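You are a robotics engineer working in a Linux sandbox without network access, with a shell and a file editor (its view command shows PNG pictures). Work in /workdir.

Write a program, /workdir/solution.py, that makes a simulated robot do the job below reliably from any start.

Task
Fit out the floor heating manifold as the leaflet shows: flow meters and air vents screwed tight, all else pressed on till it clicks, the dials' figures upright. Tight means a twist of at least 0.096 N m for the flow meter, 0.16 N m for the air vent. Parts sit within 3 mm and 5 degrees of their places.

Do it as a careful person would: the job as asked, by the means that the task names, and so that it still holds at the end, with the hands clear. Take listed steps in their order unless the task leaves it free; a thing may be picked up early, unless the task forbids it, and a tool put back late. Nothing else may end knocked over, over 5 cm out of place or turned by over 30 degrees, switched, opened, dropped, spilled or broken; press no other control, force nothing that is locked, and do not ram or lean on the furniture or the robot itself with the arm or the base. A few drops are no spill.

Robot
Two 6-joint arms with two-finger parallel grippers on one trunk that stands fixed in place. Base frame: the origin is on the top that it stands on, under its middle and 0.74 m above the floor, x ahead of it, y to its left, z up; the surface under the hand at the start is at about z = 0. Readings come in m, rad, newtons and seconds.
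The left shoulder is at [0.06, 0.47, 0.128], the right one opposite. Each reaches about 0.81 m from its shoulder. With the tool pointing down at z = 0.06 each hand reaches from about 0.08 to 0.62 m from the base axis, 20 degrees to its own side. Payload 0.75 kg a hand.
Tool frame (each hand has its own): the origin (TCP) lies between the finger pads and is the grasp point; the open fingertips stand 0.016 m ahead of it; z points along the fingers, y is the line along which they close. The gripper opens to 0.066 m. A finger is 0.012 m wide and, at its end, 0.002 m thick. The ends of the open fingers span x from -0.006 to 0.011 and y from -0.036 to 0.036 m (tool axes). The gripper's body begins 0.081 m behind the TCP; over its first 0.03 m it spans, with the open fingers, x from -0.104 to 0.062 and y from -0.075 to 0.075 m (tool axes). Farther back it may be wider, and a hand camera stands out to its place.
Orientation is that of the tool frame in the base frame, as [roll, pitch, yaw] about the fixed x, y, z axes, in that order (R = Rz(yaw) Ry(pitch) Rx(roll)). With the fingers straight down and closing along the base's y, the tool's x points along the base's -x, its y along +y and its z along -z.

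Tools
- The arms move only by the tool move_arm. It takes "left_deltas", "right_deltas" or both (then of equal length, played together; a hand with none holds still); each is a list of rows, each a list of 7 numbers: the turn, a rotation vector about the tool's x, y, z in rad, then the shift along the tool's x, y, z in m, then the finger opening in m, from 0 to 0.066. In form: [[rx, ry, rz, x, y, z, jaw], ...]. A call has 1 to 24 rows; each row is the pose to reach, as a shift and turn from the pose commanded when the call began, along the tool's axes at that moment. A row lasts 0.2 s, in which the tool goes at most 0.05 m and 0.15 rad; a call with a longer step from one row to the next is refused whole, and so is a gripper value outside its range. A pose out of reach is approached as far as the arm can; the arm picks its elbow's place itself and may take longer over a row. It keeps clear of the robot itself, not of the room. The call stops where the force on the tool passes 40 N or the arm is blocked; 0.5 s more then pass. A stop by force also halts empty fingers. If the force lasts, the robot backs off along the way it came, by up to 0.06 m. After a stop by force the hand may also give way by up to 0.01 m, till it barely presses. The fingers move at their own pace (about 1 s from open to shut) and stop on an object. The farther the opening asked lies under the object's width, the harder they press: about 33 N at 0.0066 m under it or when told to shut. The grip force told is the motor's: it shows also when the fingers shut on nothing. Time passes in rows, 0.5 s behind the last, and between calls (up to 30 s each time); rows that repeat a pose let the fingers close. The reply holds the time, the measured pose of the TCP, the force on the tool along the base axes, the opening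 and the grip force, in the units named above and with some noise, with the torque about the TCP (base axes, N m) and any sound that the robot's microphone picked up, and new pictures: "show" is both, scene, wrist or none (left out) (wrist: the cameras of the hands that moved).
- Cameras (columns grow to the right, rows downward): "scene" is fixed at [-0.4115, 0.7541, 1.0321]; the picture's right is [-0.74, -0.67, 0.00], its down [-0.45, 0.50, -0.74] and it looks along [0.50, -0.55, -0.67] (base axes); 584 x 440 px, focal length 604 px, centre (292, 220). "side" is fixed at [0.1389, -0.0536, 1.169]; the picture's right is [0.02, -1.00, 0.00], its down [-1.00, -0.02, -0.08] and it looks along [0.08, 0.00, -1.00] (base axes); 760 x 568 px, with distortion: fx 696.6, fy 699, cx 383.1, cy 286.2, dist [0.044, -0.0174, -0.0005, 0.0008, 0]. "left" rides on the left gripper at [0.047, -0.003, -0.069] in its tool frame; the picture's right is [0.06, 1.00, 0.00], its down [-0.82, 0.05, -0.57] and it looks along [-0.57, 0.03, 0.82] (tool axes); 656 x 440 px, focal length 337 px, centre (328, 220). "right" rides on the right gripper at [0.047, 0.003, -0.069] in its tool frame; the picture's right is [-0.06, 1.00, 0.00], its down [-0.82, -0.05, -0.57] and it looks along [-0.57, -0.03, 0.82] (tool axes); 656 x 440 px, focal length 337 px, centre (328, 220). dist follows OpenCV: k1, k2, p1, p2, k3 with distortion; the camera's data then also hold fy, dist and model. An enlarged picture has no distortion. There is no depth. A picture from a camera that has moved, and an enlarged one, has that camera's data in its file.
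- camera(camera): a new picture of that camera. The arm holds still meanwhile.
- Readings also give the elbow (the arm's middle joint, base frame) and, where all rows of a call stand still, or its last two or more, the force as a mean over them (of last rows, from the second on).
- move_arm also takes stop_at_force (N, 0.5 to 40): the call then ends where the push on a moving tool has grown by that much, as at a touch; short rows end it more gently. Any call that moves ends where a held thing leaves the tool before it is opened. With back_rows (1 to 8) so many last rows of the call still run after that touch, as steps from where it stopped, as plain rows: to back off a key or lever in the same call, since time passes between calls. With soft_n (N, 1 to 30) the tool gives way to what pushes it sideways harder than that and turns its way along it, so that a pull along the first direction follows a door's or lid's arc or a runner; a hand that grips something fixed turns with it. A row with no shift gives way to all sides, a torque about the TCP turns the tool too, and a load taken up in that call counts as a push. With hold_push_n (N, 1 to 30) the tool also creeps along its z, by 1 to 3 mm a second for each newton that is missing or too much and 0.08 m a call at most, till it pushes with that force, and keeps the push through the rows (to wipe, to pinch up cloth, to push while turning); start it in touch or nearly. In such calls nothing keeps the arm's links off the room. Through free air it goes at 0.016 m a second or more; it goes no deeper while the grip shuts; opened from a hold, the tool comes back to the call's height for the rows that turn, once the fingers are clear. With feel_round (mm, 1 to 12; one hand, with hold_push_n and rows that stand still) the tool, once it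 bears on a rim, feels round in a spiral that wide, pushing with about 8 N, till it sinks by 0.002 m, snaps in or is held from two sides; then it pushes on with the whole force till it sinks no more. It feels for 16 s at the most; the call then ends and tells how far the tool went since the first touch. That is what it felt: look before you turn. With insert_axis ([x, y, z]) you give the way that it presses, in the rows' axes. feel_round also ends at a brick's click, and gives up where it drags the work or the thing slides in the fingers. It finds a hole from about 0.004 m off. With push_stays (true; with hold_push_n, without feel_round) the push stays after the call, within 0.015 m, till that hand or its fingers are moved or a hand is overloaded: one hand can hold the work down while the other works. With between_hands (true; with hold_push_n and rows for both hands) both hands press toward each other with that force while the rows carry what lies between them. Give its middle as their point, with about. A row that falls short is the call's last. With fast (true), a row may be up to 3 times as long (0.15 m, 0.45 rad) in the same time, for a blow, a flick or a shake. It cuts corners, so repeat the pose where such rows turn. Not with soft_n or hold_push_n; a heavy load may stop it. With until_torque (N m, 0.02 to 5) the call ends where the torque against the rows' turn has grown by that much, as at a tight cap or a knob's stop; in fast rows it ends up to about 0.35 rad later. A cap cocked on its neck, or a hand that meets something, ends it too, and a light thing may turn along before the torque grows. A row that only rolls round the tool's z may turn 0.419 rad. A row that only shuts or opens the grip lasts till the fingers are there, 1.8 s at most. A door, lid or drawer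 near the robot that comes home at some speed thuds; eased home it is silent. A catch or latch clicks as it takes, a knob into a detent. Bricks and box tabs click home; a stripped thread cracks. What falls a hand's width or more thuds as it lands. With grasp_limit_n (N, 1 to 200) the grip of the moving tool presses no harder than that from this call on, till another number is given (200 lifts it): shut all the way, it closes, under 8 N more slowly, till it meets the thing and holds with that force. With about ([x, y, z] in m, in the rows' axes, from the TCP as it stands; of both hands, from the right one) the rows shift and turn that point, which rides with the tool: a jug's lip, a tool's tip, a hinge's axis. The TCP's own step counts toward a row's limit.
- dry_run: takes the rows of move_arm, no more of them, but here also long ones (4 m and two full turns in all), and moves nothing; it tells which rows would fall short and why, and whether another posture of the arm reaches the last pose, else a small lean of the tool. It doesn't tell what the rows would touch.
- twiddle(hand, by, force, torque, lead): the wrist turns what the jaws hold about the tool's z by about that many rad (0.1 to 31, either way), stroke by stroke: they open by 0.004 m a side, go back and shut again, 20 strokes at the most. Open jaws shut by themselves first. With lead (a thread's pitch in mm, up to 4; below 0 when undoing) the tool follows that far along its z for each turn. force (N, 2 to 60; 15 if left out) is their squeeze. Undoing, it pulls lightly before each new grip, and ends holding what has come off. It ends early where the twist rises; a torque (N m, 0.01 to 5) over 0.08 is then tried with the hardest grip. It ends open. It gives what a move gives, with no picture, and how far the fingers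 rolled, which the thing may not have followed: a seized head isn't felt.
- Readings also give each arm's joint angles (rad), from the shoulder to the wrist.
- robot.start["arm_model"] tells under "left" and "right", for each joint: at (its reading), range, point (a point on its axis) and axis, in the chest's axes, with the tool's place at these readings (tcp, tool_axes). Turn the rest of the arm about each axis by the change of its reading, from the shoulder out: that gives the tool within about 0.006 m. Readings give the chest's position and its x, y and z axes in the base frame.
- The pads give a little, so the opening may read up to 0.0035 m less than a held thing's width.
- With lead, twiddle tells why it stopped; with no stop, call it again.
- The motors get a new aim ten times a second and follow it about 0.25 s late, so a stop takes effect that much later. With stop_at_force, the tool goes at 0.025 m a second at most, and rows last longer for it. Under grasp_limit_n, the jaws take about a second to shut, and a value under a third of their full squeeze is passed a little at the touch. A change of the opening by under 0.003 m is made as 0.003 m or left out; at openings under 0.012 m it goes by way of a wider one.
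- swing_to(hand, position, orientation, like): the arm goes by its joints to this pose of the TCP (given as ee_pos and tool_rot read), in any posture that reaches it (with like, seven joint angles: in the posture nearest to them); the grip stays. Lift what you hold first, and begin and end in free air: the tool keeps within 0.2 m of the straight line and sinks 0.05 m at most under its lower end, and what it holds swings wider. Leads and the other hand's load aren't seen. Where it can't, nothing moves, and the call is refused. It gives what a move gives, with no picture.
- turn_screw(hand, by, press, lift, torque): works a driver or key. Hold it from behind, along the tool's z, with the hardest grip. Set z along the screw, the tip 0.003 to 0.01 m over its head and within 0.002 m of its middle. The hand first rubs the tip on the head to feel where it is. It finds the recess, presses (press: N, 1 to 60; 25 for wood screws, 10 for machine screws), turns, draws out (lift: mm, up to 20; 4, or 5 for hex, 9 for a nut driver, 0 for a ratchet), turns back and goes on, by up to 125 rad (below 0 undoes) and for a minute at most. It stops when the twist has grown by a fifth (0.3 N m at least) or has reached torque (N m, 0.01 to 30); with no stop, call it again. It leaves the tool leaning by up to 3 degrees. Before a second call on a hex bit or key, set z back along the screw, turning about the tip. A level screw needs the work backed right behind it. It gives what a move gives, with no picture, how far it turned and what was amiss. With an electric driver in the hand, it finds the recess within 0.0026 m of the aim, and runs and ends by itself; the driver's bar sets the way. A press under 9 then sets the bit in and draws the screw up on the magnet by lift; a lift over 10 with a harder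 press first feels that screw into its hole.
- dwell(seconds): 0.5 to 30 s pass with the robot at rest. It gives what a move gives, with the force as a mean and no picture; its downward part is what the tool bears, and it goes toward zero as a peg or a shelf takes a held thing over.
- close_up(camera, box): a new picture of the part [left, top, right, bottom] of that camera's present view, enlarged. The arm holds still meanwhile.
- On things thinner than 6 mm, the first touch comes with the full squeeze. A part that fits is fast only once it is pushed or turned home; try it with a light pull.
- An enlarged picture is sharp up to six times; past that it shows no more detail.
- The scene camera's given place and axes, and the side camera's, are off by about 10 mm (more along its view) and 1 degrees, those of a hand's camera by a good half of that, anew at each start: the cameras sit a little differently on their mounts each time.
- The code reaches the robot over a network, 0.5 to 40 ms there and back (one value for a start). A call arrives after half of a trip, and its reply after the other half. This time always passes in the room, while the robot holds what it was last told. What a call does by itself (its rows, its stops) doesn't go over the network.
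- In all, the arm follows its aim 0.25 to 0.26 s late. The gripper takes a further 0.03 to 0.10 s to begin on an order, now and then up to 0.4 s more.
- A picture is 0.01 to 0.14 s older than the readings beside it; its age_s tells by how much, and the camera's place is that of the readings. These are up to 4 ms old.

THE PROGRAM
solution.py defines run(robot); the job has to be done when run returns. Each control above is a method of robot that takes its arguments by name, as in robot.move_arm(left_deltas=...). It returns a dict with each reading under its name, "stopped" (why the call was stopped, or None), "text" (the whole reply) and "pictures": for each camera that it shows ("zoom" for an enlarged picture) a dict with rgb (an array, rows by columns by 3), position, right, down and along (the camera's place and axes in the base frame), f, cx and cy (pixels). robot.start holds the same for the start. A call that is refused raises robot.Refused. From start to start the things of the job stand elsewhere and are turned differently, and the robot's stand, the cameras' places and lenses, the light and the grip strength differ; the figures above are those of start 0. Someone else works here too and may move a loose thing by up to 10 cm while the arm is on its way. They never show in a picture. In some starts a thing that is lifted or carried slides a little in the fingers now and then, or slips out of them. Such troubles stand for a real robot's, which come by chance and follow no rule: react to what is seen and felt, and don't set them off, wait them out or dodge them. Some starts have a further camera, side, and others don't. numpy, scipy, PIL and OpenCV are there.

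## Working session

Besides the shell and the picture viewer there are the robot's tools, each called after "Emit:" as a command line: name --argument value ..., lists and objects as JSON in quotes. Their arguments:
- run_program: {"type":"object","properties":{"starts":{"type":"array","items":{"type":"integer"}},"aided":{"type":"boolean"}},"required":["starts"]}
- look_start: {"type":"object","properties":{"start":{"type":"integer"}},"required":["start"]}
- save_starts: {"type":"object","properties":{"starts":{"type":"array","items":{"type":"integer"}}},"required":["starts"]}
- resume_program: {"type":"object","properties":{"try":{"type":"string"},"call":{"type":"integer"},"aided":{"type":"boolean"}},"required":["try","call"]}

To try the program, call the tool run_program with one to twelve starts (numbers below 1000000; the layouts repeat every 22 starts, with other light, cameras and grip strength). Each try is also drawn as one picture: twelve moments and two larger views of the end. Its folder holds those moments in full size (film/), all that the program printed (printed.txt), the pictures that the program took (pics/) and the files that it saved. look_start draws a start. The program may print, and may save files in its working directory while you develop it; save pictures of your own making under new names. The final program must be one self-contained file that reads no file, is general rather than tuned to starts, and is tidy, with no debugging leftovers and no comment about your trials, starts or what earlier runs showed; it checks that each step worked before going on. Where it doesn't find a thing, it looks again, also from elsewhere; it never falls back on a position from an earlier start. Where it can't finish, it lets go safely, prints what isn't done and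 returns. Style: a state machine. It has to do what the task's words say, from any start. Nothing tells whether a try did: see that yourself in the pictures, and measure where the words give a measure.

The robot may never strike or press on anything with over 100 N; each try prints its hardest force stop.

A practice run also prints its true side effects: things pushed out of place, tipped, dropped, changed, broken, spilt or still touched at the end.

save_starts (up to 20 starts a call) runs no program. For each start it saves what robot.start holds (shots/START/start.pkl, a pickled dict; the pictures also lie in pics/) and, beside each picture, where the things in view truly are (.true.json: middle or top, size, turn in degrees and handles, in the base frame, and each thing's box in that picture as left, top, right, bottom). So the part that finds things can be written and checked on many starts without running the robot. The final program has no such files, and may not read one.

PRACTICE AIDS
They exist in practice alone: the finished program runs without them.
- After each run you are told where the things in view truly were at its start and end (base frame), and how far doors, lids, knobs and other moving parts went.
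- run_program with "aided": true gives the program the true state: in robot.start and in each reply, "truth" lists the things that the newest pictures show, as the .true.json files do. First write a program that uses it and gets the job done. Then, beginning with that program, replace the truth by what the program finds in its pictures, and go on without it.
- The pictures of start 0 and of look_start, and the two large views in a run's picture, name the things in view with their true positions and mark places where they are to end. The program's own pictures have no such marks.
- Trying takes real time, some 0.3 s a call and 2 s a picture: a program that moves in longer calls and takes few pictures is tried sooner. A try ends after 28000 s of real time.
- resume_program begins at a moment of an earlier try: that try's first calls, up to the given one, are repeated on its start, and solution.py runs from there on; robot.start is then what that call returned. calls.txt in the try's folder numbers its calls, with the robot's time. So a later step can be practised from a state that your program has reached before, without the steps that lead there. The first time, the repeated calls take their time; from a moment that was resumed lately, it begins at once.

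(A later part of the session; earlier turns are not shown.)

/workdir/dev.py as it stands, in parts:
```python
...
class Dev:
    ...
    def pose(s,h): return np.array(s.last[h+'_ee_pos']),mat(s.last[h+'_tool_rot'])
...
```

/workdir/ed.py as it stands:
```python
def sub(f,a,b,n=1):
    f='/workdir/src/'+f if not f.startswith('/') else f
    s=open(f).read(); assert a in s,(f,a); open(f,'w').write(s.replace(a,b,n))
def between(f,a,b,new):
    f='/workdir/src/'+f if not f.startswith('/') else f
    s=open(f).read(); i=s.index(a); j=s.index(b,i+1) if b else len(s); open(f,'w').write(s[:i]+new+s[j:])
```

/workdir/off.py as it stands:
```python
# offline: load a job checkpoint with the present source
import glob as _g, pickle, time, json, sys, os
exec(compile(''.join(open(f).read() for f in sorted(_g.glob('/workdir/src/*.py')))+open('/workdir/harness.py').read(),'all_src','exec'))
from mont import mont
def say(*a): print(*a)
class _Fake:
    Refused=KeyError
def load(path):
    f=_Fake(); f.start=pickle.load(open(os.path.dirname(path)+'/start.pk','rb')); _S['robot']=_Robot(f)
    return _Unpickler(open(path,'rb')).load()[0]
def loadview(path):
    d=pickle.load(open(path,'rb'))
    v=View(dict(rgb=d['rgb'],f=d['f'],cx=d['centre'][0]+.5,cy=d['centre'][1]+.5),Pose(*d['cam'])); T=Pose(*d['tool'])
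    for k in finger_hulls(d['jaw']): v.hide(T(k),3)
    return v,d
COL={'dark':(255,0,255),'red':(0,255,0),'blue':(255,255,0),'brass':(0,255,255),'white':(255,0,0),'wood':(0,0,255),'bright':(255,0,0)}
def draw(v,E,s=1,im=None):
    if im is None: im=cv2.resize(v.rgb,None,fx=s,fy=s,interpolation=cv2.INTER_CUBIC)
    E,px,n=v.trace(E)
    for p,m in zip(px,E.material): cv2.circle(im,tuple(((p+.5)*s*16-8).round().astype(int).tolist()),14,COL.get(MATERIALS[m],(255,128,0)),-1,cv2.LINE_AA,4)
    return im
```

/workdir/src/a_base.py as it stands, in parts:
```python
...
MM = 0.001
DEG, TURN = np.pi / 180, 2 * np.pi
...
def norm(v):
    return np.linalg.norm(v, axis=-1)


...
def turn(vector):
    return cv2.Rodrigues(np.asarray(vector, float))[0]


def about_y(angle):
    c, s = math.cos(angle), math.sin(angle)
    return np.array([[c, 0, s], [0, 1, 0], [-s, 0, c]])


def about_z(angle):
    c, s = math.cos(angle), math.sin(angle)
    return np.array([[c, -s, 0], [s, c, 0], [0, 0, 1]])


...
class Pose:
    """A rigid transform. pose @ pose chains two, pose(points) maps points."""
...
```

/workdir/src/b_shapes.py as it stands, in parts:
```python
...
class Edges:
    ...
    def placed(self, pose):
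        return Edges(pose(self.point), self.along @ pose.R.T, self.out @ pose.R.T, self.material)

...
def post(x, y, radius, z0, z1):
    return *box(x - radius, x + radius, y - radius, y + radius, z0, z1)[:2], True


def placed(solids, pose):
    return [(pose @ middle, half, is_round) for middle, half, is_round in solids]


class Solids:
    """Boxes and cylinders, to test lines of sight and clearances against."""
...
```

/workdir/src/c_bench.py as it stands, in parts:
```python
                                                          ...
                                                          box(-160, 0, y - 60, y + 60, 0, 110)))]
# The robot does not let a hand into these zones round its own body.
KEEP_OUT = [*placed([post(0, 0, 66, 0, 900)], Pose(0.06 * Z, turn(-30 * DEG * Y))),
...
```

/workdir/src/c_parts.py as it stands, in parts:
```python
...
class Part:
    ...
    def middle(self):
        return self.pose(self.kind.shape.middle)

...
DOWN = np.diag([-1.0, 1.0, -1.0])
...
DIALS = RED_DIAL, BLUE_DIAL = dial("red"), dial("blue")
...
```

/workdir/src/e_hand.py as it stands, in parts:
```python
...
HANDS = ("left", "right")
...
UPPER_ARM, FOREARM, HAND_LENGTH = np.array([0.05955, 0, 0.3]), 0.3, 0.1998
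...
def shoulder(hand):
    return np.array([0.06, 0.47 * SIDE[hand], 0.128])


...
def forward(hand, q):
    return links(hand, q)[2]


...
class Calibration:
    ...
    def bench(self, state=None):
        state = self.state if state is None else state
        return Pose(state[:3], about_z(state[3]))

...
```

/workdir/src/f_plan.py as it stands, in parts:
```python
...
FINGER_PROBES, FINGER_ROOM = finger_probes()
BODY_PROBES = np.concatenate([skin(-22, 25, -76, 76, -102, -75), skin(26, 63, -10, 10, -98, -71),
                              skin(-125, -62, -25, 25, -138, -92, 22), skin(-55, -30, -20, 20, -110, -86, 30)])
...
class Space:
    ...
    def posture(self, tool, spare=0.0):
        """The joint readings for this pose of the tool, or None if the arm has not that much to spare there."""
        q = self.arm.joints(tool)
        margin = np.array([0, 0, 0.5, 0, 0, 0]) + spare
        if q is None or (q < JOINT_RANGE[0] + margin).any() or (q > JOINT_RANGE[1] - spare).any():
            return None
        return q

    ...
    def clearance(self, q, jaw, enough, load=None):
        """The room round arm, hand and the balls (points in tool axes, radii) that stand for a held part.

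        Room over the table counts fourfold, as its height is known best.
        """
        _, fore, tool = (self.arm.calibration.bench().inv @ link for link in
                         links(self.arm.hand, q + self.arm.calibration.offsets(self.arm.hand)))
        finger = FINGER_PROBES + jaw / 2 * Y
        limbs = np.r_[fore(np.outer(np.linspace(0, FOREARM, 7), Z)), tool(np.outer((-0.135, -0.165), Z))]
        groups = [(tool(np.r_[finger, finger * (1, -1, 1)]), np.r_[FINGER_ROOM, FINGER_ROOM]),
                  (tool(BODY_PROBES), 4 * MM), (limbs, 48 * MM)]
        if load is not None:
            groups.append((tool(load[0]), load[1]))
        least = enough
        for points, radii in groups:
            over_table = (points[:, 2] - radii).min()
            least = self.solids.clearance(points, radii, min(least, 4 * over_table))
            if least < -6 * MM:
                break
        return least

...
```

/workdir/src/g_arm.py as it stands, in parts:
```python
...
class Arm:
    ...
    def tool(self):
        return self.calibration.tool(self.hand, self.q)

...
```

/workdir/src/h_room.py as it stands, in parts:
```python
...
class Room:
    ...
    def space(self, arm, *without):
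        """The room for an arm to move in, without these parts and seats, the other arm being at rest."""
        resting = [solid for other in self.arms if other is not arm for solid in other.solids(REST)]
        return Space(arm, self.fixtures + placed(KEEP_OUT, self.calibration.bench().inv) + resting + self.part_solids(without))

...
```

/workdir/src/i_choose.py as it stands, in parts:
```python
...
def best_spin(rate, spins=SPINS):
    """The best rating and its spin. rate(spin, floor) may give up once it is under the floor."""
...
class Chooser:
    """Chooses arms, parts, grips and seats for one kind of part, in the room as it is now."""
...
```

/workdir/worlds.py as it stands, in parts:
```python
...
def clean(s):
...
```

View /workdir/v/a.png

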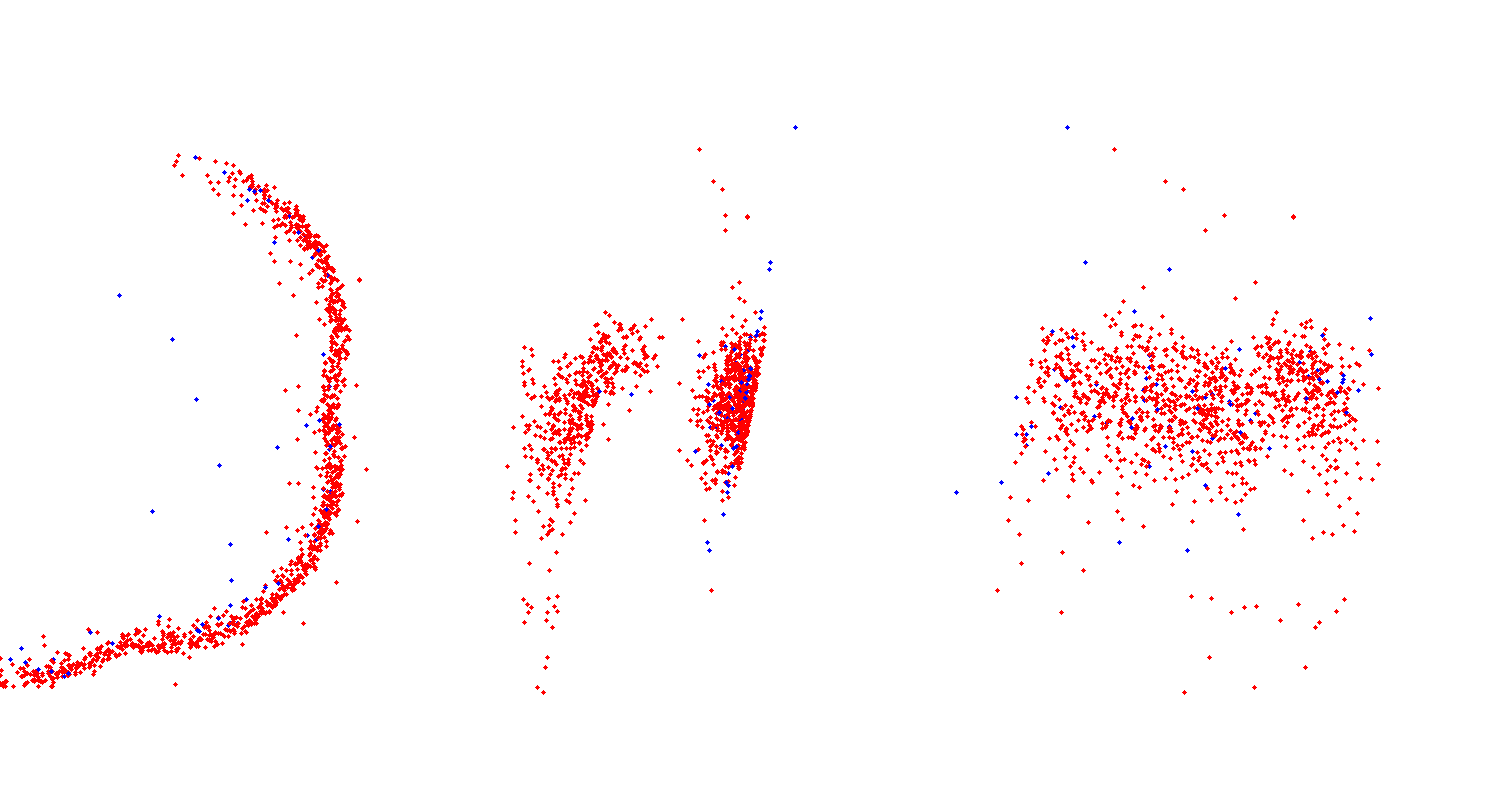

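```bash
cd /workdir && cat > e1.py <<'E'
from ed import *
between('c_bench.py','# The robot does not let a hand',None,'''# The robot lets no hand into these zones round its own body, going by the joints' readings.
KEEP_OUT = Solids([*placed([post(0, 0, 66, 0, 900)], Pose(0.06 * Z, turn(-30 * DEG * Y))),
                   *(post(x, foot + y, 71, -40, 84) for foot in (-470, 470)
                     for x, y in ((99, 26), (99, 0), (99, -26), (72, 26), (72, -26), (45, 39), (45, -39)))])
''')
sub('h_room.py',"self.fixtures + placed(KEEP_OUT, self.calibration.bench().inv) + resting","self.fixtures + resting")
between('f_plan.py',"        finger = FINGER_PROBES + jaw / 2 * Y\n","        for points, radii in groups:",'''        finger = FINGER_PROBES + jaw / 2 * Y
        fingers, finger_room = np.r_[finger, finger * (1, -1, 1)], np.r_[FINGER_ROOM, FINGER_ROOM]
        limbs = np.r_[fore(np.outer(np.linspace(0, FOREARM, 7), Z)), tool(np.outer((-0.135, -0.165), Z))]
        groups = [(tool(fingers), finger_room), (tool(BODY_PROBES), 4 * MM), (limbs, 48 * MM)]
        if load is not None:
            groups.append((tool(load[0]), load[1]))
        least = KEEP_OUT.clearance(forward(self.arm.hand, q)(np.r_[fingers, BODY_PROBES]), 2 * MM, enough)
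''')
E
python3 e1.py && (python3 t51.py 0 1 2 3 4 5 6 7 8 9 10 > o1.txt 2>&1 & python3 t51.py 11 12 13 14 15 16 17 18 19 20 21 > o2.txt 2>&1; wait; cat o1.txt o2.txt)
```

```text
0 15s  meter [-62 208  11] t96 b178 r312: -0.5 l l90 | r vent [ 32 213  15] t90 b160 r358: -3.1 l l90
1 1s 
2 4s 
3 2s r vent [-102  370   15] t90 b-166 r168: -2.4 l l120
4 9s  meter [ 69 208  11] t96 b-1 r404: -0.8 l l-75
5 6s 
6 2s e dial [101 147  15] t0 b0 r600: NONE
7 7s r vent [-71 214  17] t81 b150 r440: -2.0 l l60 | r vent [ -7 214  15] t90 b-179 r477: -2.3 l l90
   (lost flow meter [ 36.1 227.8  10.3] 96 )
   (lost flow meter [-113.2    5.6   19.3] 65 )
8 1s 
9 0s 
10 2s e dial [119 159  15] t0 b0 r600: -0.7 l l-30
11 2s r vent [ 99 218  15] t90 b4 r548: -1.1 l l-90
12 5s  meter [ 54 209  11] t96 b-179 r382: -0.3 l l105
13 1s 
14 8s  meter [-18 224  11] t96 b-0 r468: -1.2 l l-90
15 2s 
16 5s 
17 10s  meter [-36 218  11] t96 b-17 r306: -0.5 l l-90
18 3s 
19 3s r vent [-26 213  15] t90 b-164 r467: -2.6 l l90 | e dial [117  94  15] t0 b0 r615: NONE
20 4s  meter [ 67 224  11] t96 b175 r521: NONE
21 10s  meter [ 88 218  11] t96 b168 r537: -1.5 l l105 | r vent [-10 219  15] t90 b171 r470: -2.9 l l90
```

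```bash
cd /workdir && cat > t56.py <<'E'
exec(open('worlds.py').read())
for s,xy in ((6,(101,147)),(10,(119,159)),(19,(117,94))):
  job=clean(s); room=job.room
  p=min(room.loose,key=lambda p:norm(p.middle[:2]*1e3-xy)); print(s,p.kind.name,p.middle*1e3,room.calibration.bench().p*1e3,[norm((room.calibration.bench()(p.middle)-shoulder(h))[:2]) for h in HANDS])
  room.loose=[p]
  for filled in (False,True):
    for t in room.seats: t.filled=t.done=filled and t.kind not in DIALS
    C=Chooser(room,p.kind); res=[]
    for arm in room.arms:
      sp=C.space(arm,p)
      for h,d in ((23,5),(24,12),(26,14)):
        for l in (0,8,-8,15,-15,22,-22,30,-30,45,-45):
          for side in (0,10,-10,20,-20):
            g=Pose(h*MM*Z,DOWN@turn(side*DEG*X)@about_y(l*DEG))@Pose([-2*MM,0,-d*MM])
            sc,spin=best_spin(functools.partial(C.rate_pick,arm,p,g))
            if spin is not None:
                T=p.pose@Pose(R=about_z(spin))@g; res.append((round(sc*1e3,1),round(sp.clearance(sp.posture(T),.048,.01)*1e3,1),arm.hand[0],h,d,l,side,round(spin/DEG)))
    res.sort(reverse=True); print('  filled',filled,res[:7]); print('     side0',[r for r in res if r[6]==0][:4])
E
python3 t56.py
```

```text
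6 blue dial [101.1 146.9  15. ] [ 360.1 -121.9    0.2] [np.float64(0.600265990726091), np.float64(0.6372161482177677)]
  filled False [(np.float64(3.6), np.float64(6.2), 'l', 26, 14, -45, 10, 250), (np.float64(2.3), np.float64(10.0), 'l', 26, 14, -45, 20, 260), (np.float64(2.3), np.float64(7.2), 'l', 24, 12, -45, 20, 260), (np.float64(0.8), np.float64(1.9), 'l', 26, 14, -45, 0, 240), (np.float64(0.4), np.float64(4.4), 'l', 26, 14, 30, -20, 90), (np.float64(0.4), np.float64(4.3), 'l', 26, 14, -30, 20, 270), (np.float64(0.3), np.float64(2.8), 'l', 24, 12, -45, 10, 250)]
     side0 [(np.float64(0.8), np.float64(1.9), 'l', 26, 14, -45, 0, 240), (np.float64(-1.5), np.float64(-0.4), 'l', 26, 14, 45, 0, 60), (np.float64(-2.2), np.float64(-1.5), 'l', 24, 12, -45, 0, 250), (np.float64(-2.6), np.float64(-1.3), 'l', 26, 14, -30, 0, 240)]
  filled True [(np.float64(3.6), np.float64(6.2), 'l', 26, 14, -45, 10, 250), (np.float64(2.3), np.float64(10.0), 'l', 26, 14, -45, 20, 260), (np.float64(2.3), np.float64(7.2), 'l', 24, 12, -45, 20, 260), (np.float64(0.8), np.float64(1.9), 'l', 26, 14, -45, 0, 240), (np.float64(0.4), np.float64(4.4), 'l', 26, 14, 30, -20, 90), (np.float64(0.4), np.float64(4.3), 'l', 26, 14, -30, 20, 270), (np.float64(0.3), np.float64(2.8), 'l', 24, 12, -45, 10, 250)]
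     side0 [(np.float64(0.8), np.float64(1.9), 'l', 26, 14, -45, 0, 240), (np.float64(-1.5), np.float64(-0.4), 'l', 26, 14, 45, 0, 60), (np.float64(-2.2), np.float64(-1.5), 'l', 24, 12, -45, 0, 250), (np.float64(-2.6), np.float64(-1.3), 'l', 26, 14, -30, 0, 240)]
10 blue dial [119.1 158.5  15. ] [ 363.1 -116.9    0.3] [np.float64(0.6004315643765897), np.float64(0.6632227390239546)]
  filled False [(np.float64(4.2), np.float64(7.5), 'l', 26, 14, -30, 10, 280), (np.float64(4.2), np.float64(6.9), 'l', 24, 12, 8, -10, 170), (np.float64(4.2), np.float64(6.7), 'l', 26, 14, 8, -10, 170), (np.float64(4.1), np.float64(8.3), 'l', 26, 14, -22, 10, 280), (np.float64(4.0), np.float64(8.4), 'l', 26, 14, 22, -10, 100), (np.float64(4.0), np.float64(8.0), 'l', 26, 14, 30, -10, 90), (np.float64(4.0), np.float64(6.2), 'l', 26, 14, -45, 10, 260)]
     side0 [(np.float64(3.7), np.float64(4.8), 'l', 26, 14, 22, 0, 70), (np.float64(3.5), np.float64(4.6), 'l', 26, 14, -22, 0, 250), (np.float64(3.3), np.float64(3.8), 'l', 26, 14, 30, 0, 80), (np.float64(2.9), np.float64(3.6), 'l', 26, 14, -30, 0, 250)]
  filled True [(np.float64(4.2), np.float64(7.5), 'l', 26, 14, -30, 10, 280), (np.float64(4.2), np.float64(6.9), 'l', 24, 12, 8, -10, 170), (np.float64(4.2), np.float64(6.7), 'l', 26, 14, 8, -10, 170), (np.float64(4.1), np.float64(8.3), 'l', 26, 14, -22, 10, 280), (np.float64(4.0), np.float64(8.4), 'l', 26, 14, 22, -10, 100), (np.float64(4.0), np.float64(8.0), 'l', 26, 14, 30, -10, 90), (np.float64(4.0), np.float64(6.2), 'l', 26, 14, -45, 10, 260)]
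     side0 [(np.float64(3.7), np.float64(4.8), 'l', 26, 14, 22, 0, 70), (np.float64(3.5), np.float64(4.6), 'l', 26, 14, -22, 0, 250), (np.float64(3.3), np.float64(3.8), 'l', 26, 14, 30, 0, 80), (np.float64(2.9), np.float64(3.6), 'l', 26, 14, -30, 0, 250)]
19 blue dial [117.   94.4  15. ] [ 366.  -118.4    0.1] [np.float64(0.6495118976614629), np.float64(0.6147458710732653)]
  filled False [(np.float64(2.0), np.float64(9.0), 'r', 26, 14, -8, 20, 170), (np.float64(1.9), np.float64(6.8), 'r', 26, 14, -15, 20, 160), (np.float64(1.7), np.float64(5.8), 'r', 24, 12, -15, 20, 160), (np.float64(1.4), np.float64(5.4), 'r', 24, 12, -8, 20, 170), (np.float64(-0.4), np.float64(3.8), 'r', 23, 5, -15, 20, 160), (np.float64(-0.6), np.float64(3.4), 'r', 26, 14, -22, 20, 150), (np.float64(-0.8), np.float64(3.1), 'r', 26, 14, -22, -20, 70)]
     side0 []
  filled True [(np.float64(-1.2), np.float64(2.7), 'r', 26, 14, 22, -20, 330), (np.float64(-2.1), np.float64(1.8), 'r', 24, 12, 22, -20, 330), (np.float64(-3.3), np.float64(0.3), 'r', 26, 14, -45, 20, 130), (np.float64(-3.6), np.float64(0.1), 'r', 26, 14, 30, -20, 320)]
     side0 []
```

```bash
cd /workdir && grep -h -A6 "^[0-9]* #[0-9]* GRASP" runs/02[0-5]*/dev.txt runs/01[6-9]*/dev.txt | grep "line z" | sed 's/.*line z//' | awk '{print}' | head -70; grep -h seated runs/02*/dev.txt | head -60; python3 - <<'E'
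import json,glob
for f in glob.glob('/workdir/shots/0/pics/*scene*.true.json'):
    for t in json.load(open(f))['things'][:30:3]: print(t)
E
```

```text
 20.8 [ 0.6 -0.2  0.2] F [-2.4  1.2  0.6]
 20.3 [0.  0.3 0.2] F [0.1 0.3 2.5]
 20.3 [ 0.2  0.  -1.9] F [1.2 0.3 1.5]
 17.5 [-0.7 -0.2 -0.3] F [0.1 0.5 2.1]
 17.5 [ 0.9  0.1 -0.8] F [ 1.5 -0.7  1.6]
 36.0 [1.  0.4 0.8] F [1.7 0.7 1.9]
 36.3 [ 0.6 -0.3  1.2] F [-4.  -0.2  0.7]
 18.0 [0.5 0.4 0.5] F [0.2 0.2 1.9]
 46.2 [-0.5  0.4  0.3] F [-0.8 -0.2  1.9]
 20.7 [-0.8  1.2 -1.5] F [ 6.  -5.1 -0.7]
 20.3 [0.3 0.8 0.2] F [1.2 1.  1.6]
 19.7 [0.7 1.8 2. ] F [-0.4  2.1  6. ]
 28.0 [1.2 0.  9.3] F [-0.5  0.2  1.8]
 28.0 [-0.3  0.8  7.7] F [-0.2 -1.   1.6]
 28.0 [-0.5  0.1  8.1] F [-0.1 -0.3  1.8]
 19.9 [-0.   0.5 -0.7] F [1.1 1.7 1.8]
 18.0 [-1.5 -0.5  1.1] F [-3.5  5.4  3.9]
 18.6 [ 0.  -1.4  1.5] F [-0.3  3.9  2. ]
 18.0 [ 0.6  1.  -0.3] F [-0.1  1.5  1.8]
 18.0 [0.3 0.3 0.2] F [ 0.9 -0.5  2.3]
 33.3 [-0.1 -0.4  0.4] F [0.4 0.1 1.3]
 32.8 [-0.6 -0.5  0. ] F [-0.6 -0.6  0.4]
 20.6 [ 0.8 -0.1  0.1] F [0.9 0.2 2.5]
 55.3 [-0.5  0.2 -0.7] F [-0.2  0.  -3.7]
 46.9 [0.6 0.5 1.6] F [-1.  -0.3  2. ]
 44.8 [ 0.1 -0.1  0.6] F [ 0.   2.4 -0.9]
 30.8 [ 0.5 -0.3  1.1] F [-0.7 -0.9  2.1]
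 66.8 [ 0.4 -0.6 -0.6] F [ 0.1  0.2 -3.2]
 45.8 [ 0.5 -1.4  0.2] F [0.6 0.1 1.1]
 43.9 [ 0.2 -0.4  0.2] F [-4.2  2.3 -0.6]
 29.9 [-0.2 -0.3  0.6] F [0.2 0.  0.9]
 65.1 [-0.1 -0.3  0.6] F [-0.2 -0.5 -2.9]
 34.8 [1.4 0.4 0.5] F [ 0.2 -0.1  1.8]
 33.0 [ 0.6  0.7 -0.7] F [0.5 0.1 1.4]
 19.0 [0.3 0.1 0.8] F [-0.3  0.2  2.5]
 53.9 [0.5 0.2 0.4] F [ 0.6  0.1 -3.4]
 34.7 [ 1.2 -0.4  1.6] F [ 1.5 -0.3  1.2]
 32.3 [-0.5  0.3 -0. ] F [-0.1  0.2  0.6]
 18.3 [0.3 0.6 0.8] F [0.1 0.4 2.4]
 53.3 [ 0.2 -0.2  0.6] F [ 0.5  0.1 -3.9]
 52.4 [ 0.1 -0.3  0.7] F [ 0.8 -0.3  2. ]
 50.7 [0.6 0.6 0.8] F [0.5 0.7 3.2]
 36.7 [0.4 0.3 0.9] F [ 0.2 -0.1  2.5]
 71.6 [-0.3 -0.3  0.1] F [ 0.  -0.1 -3.3]
 53.4 [ 0.5 -0.3 -0.4] F [  0.2 -12.   -0.3]
 52.3 [ 0.6 -0.  -2. ] F [  0.7 -12.5  -0.9]
 38.3 [ 0.5  0.1 -0.9] F [ 0.5 -1.8  2.8]
 71.5 [ 0.4 -0.2 -1.7] F [ 0.6 -0.8 -4. ]
71 #56     seated flow meter 3 True 0.74 140 [ 0.8 -0.3  0.  -0.  -0.3  5.2]
78 #59     seated flow meter 3 True 0.81 132 [ 0.8 -0.7  0.  -0.7 -0.7 -0.2]
134 #96     seated flow meter 3 True 0.86 110 [ 1.3 -1.3  0.  -0.5 -0.7 -3.9]
296 #173 {'troute': 1, 'tfollow': 1, 'tlook': 5, 'tscan': 34, 'tchoose': 9, 'tline': 0, 'tsight_held': 0, 'tsink': 0, 'tsight_seated': 0, 'tstrokes': 0, 'tnext_vantage': 4} cpu 55
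65 #50     seated air vent on the flow bar True 0.72 132 [ 0.7 -0.2  0.   0.9 -1.1  3. ]
72 #53     seated air vent on the flow bar True 0.80 138 [-0.1  0.  -0.   0.   0.   2.8]
138 #95     seated air vent on the flow bar True 0.74 138 [ 0.   0.   0.  -0.1 -0.1 -1.4]
187 #140     seated air vent on the return bar True 0.54 126 [ 0.7  1.6  0.   0.3  0.7 -0.9]
195 #143     seated air vent on the return bar True 0.71 139 [-0.   0.  -0.   0.2 -0.2  2.3]
250 #179     seated air vent on the return bar True 0.71 140 [ 0.   0.4  0.  -0.7 -0.3 -1.8]
254 #180 {'troute': 0, 'tfollow': 1, 'tlook': 2, 'tscan': 12, 'tchoose': 0, 'tline': 0, 'tsight_held': 0, 'tsink': 0, 'tsight_seated': 0, 'tstrokes': 0} cpu 17
66 #49     seated adapter ring 1 True 0.73 122 [-1.1  0.9  0.   0.1 -0.1 -0.1]
94 #80     seated adapter ring 4 True 0.73 121 [-1.6  0.9 -0.   0.1  0.1  0. ]
123 #109     seated valve actuator 1 True 0.73 243 [-0.2  0.2 -0.   0.1 -0.   0.2]
153 #136     seated valve actuator 4 True 0.74 244 [ 0.   0.1  0.   0.  -0.1  0.8]
155 #137 {'troute': 0, 'tfollow': 0, 'tlook': 3, 'tscan': 15, 'tchoose': 0, 'tline': 0, 'tsight_held': 1, 'tsink': 0, 'tpress': 0, 'tsight_seated': 0} cpu 22
319 #314     seated flow meter 2 False 0.29 160 [ 1.1 -0.5  0.   1.5 -0.1  8.1]
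389 #370     seated flow meter 2 True 0.87 140 [-1.2 -0.9  0.  -0.2  0.6  3.8]
395 #373     seated flow meter 2 True 0.90 134 [-0.7  0.   0.  -0.1  0.7  2.6]
442 #408     seated flow meter 2 True 1.00 134 [-0.1  0.3  0.   0.9  0.2 -2.2]
452 #418 {'troute': 0, 'tfollow': 1, 'tlook': 6, 'tscan': 17, 'tchoose': 1, 'tline': 1, 'tsight_held': 1, 'tsink': 0, 'tsight_seated': 0, 'tstrokes': 0} cpu 29
76 #49     seated flow meter 3 True 0.74 139 [ 0.1 -0.4 -0.  -0.5  0.5  4.6]
82 #51     seated flow meter 3 True 0.93 133 [ 0.3 -0.9 -0.  -0.7 -0.4  2.1]
129 #86     seated flow meter 3 True 0.89 112 [-1.2 -0.3 -0.  -0.2  0.6 -3.3]
342 #297     seated flow meter 2 True 0.99 135 [ 0.6  0.4  0.   0.4 -0.8  2.2]
350 #300     seated flow meter 2 True 0.90 134 [ 0.3 -0.8 -0.  -0.7 -0.5  2. ]
398 #335     seated flow meter 2 True 0.86 110 [-1.2 -0.4  0.  -0.2  0.7 -3.3]
426 #364     seated locking collar 2 True 0.84 102 [-3.   2.8 -0.  -0.8 -0.7  0.4]
452 #386 {'troute': 0, 'tfollow': 1, 'tlook': 6, 'tscan': 18, 'tchoose': 1, 'tline': 1, 'tsight_held': 1, 'tsink': 0, 'tsight_seated': 0, 'tstrokes': 0, 'tpress': 0, 'tnext_vantage': 0} cpu 32
{'name': 'flow meter', 'centre': [0.203, 0.189, 0.011], 'size': [0.024, 0.024, 0.062], 'yaw': 111.0, 'tilt': 96, 'foot_top_z': [-0.007, 0.028], 'box': [248, 300, 273, 323]}
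{'name': 'valve actuator', 'centre': [0.314, -0.332, 0.026], 'size': [0.044, 0.044, 0.052], 'yaw': -107.0, 'tilt': 0, 'foot_top_z': [0.0, 0.052], 'box': [360, 164, 378, 187]}
{'name': 'adapter ring', 'centre': [0.473, -0.265, 0.006], 'size': [0.036, 0.036, 0.012], 'yaw': -71.0, 'tilt': 0, 'foot_top_z': [0.0, 0.012], 'box': [302, 161, 315, 173]}
{'name': 'locking collar', 'centre': [0.114, -0.199, 0.008], 'size': [0.033, 0.033, 0.016], 'yaw': -94.0, 'tilt': 0, 'foot_top_z': [0.0, 0.016], 'box': [393, 233, 407, 247]}
{'name': 'flow meter', 'centre': [0.397, 0.083, 0.011], 'size': [0.024, 0.024, 0.062], 'yaw': -25.0, 'tilt': 96, 'foot_top_z': [-0.009, 0.031], 'box': [222, 236, 242, 249]}
{'name': 'valve actuator', 'centre': [0.345, -0.5, 0.026], 'size': [0.044, 0.044, 0.052], 'yaw': -139.0, 'tilt': 0, 'foot_top_z': [0.0, 0.052], 'box': [388, 134, 405, 155]}
```

```bash
cd /workdir && grep -h "turn [0-9]* twist\|strokes\|crack" runs/022*/dev.txt | cut -c1-120 | head -120
```

```text
389 #370     strokes left lean 0 angle 330
389 #370     strokes right lean -32 angle 100
399 #376       turn 90 twist 0.07 z 149.9 jaw 14.5 F [ 1.1 -3.8  4.4] T [27. 16.  5.]
400 #377       turn 90 twist 0.10 z 149.3 jaw 14.5 F [ 3.9 -5.   7.5] T [23. 20.  8.]
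402 #378       turn 90 twist 0.03 z 149.0 jaw 14.5 F [ 3.5 -5.4  5.6] T [22. 21.  1.]
403 #379       turn 60 twist 0.05 z 148.6 jaw 14.5 F [ 3.9 -5.4  7.9] T [22. 19.  3.]
412 #384       turn 90 twist 0.04 z 148.5 jaw 14.5 F [ 4.  -4.9  1.6] T [19. 20.  2.]
413 #385       turn 90 twist 0.01 z 148.1 jaw 14.5 F [ 1.  -3.2  0.9] T [ 7. 14.  0.]
415 #386       turn 90 twist -0.01 z 147.7 jaw 14.5 F [ 2.  -2.1  1.1] T [17. 15. -2.]
416 #387       turn 60 twist 0.05 z 147.3 jaw 14.5 F [ 1.3 -0.8  1.4] T [2. 8. 5.]
424 #392       turn 50 twist 0.05 z 147.2 jaw 14.5 F [ 3.3 -5.   4.3] T [17. 26.  3.]
425 #393       turn 50 twist 0.03 z 147.0 jaw 14.5 F [-0.7  0.4 -0.1] T [13.  5.  2.]
426 #394       turn 50 twist 0.02 z 146.7 jaw 14.5 F [ 4.9 -4.9  7.2] T [24.  7.  1.]
427 #395       turn 50 twist 0.05 z 146.3 jaw 14.3 F [ 3.3 -5.   8. ] T [17. 22.  3.]
428 #396       turn 50 twist 0.09 z 146.1 jaw 14.3 F [ 1.7 -2.6  1.6] T [12. 21.  7.]
430 #397       turn 50 twist 0.06 z 145.4 jaw 14.5 F [ 4.5 -5.9  6.8] T [45.  9.  4.]
430 #398       turn 30 twist 0.01 z 145.4 jaw 14.3 F [ 1.2 -1.4  1.1] T [ 9. -3.  1.]
438 #403       turn 50 twist 0.04 z 146.4 jaw 14.5 F [ 3.7 -4.4  6.9] T [12. 28.  2.]
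439 #404       turn 50 twist 0.25 z 145.8 jaw 14.6 F [ 1.7 -3.2  0.3] T [11. 10. 24.]
452 #418 {'troute': 0, 'tfollow': 1, 'tlook': 6, 'tscan': 17, 'tchoose': 1, 'tline': 1, 'tsight_held': 1, 'tsink': 0, 't
76 #49     strokes left lean 0 angle 0
76 #49     strokes right lean 0 angle 330
86 #54       turn 90 twist 0.01 z 150.6 jaw 14.4 F [3.  4.1 8.6] T [-16.  30.   0.]
87 #55       turn 90 twist 0.00 z 150.1 jaw 14.4 F [2.7 3.  2.4] T [-8. 24.  0.]
89 #56       turn 90 twist 0.03 z 149.4 jaw 14.4 F [3.8 4.2 9.6] T [-27.  21.   2.]
90 #57       turn 60 twist -0.00 z 149.5 jaw 14.4 F [3.8 2.8 8.6] T [-17.  21.  -1.]
98 #62       turn 90 twist 0.03 z 148.9 jaw 14.4 F [0.9 0.5 5.1] T [-25.  16.   2.]
100 #63       turn 90 twist 0.03 z 148.7 jaw 14.4 F [0.5 1.1 6. ] T [-21.  16.   2.]
102 #64       turn 90 twist 0.03 z 148.3 jaw 14.4 F [2.4 2.8 2. ] T [-25.  26.   2.]
103 #65       turn 60 twist 0.03 z 148.0 jaw 14.4 F [3.5 3.8 7.2] T [-16.  32.   2.]
111 #70       turn 50 twist 0.09 z 148.2 jaw 14.4 F [2.  1.8 8.5] T [-20.  19.   8.]
112 #71       turn 50 twist 0.04 z 147.9 jaw 14.4 F [-0.5 -0.8  5.8] T [-22.   7.   3.]
113 #72       turn 50 twist 0.05 z 147.5 jaw 14.4 F [-0.4  0.7  4.1] T [-11.   3.   4.]
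114 #73       turn 50 twist 0.04 z 147.1 jaw 14.4 F [1.4 1.3 3.3] T [-21.  14.   3.]
115 #74       turn 50 twist 0.05 z 147.0 jaw 14.4 F [3.3 4.2 6.6] T [-23.  24.   4.]
116 #75       turn 50 twist 0.03 z 146.6 jaw 14.4 F [3.2 3.3 4.3] T [-18.  22.   2.]
117 #76       turn 30 twist -0.02 z 146.4 jaw 14.4 F [3.4 2.  6.6] T [-16.  28.  -3.]
125 #81       turn 50 twist 0.03 z 146.5 jaw 14.4 F [2.3 2.5 8.7] T [-38.  11.   1.]
126 #82       turn 50 twist 0.20 z 146.3 jaw 14.4 F [-0.6 -1.8  5.4] T [-8.  8. 20.]
342 #297     strokes left lean 42 angle 30
342 #297     strokes right lean 0 angle 330
354 #303       turn 90 twist 0.01 z 150.5 jaw 14.4 F [6.6 6.4 8. ] T [-16.  30.   1.]
356 #304       turn 90 twist 0.05 z 150.1 jaw 14.4 F [4.1 3.8 2.8] T [-20.   7.   4.]
358 #305       turn 90 twist 0.05 z 149.8 jaw 14.4 F [0.4 2.  4.8] T [-6. 10.  5.]
359 #306       turn 60 twist 0.03 z 149.3 jaw 14.4 F [1.8 1.9 2.8] T [-1. -1.  3.]
367 #311       turn 90 twist 0.00 z 149.5 jaw 14.4 F [4.2 4.8 2.4] T [-31.  20.  -1.]
368 #312       turn 90 twist 0.02 z 149.3 jaw 14.4 F [ 2.2  3.1 -0.2] T [-17.   9.   1.]
370 #313       turn 90 twist 0.05 z 148.9 jaw 14.4 F [2.7 4.5 3.4] T [-29.  10.   4.]
371 #314       turn 60 twist 0.03 z 148.2 jaw 14.4 F [3.6 3.8 2.8] T [-23.   2.   2.]
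379 #319       turn 50 twist 0.06 z 148.4 jaw 14.4 F [4.6 4.8 7.7] T [-35.  13.   4.]
380 #320       turn 50 twist 0.02 z 148.2 jaw 14.4 F [1.5 0.7 1.1] T [-25.  21.   1.]
381 #321       turn 50 twist 0.03 z 147.9 jaw 14.4 F [1.3 1.2 0.9] T [-20.  12.   2.]
382 #322       turn 50 twist 0.04 z 147.7 jaw 14.4 F [0.9 1.  1. ] T [-23.   0.   3.]
384 #323       turn 50 twist 0.02 z 147.5 jaw 14.4 F [1.7 0.9 1.5] T [-28.  13.   1.]
385 #324       turn 50 twist 0.02 z 147.0 jaw 14.4 F [3.7 3.7 5.5] T [-21.  21.   1.]
386 #325       turn 30 twist 0.04 z 147.0 jaw 14.4 F [3.4 2.8 7.5] T [-22.  20.   3.]
394 #330       turn 50 twist 0.04 z 147.5 jaw 14.4 F [4.6 6.  7. ] T [-34.  12.   2.]
395 #331       turn 50 twist 0.16 z 147.4 jaw 14.4 F [5.1 4.8 3.8] T [-29.  26.  15.]
452 #386 {'troute': 0, 'tfollow': 1, 'tlook': 6, 'tscan': 18, 'tchoose': 1, 'tline': 1, 'tsight_held': 1, 'tsink': 0, 't
```

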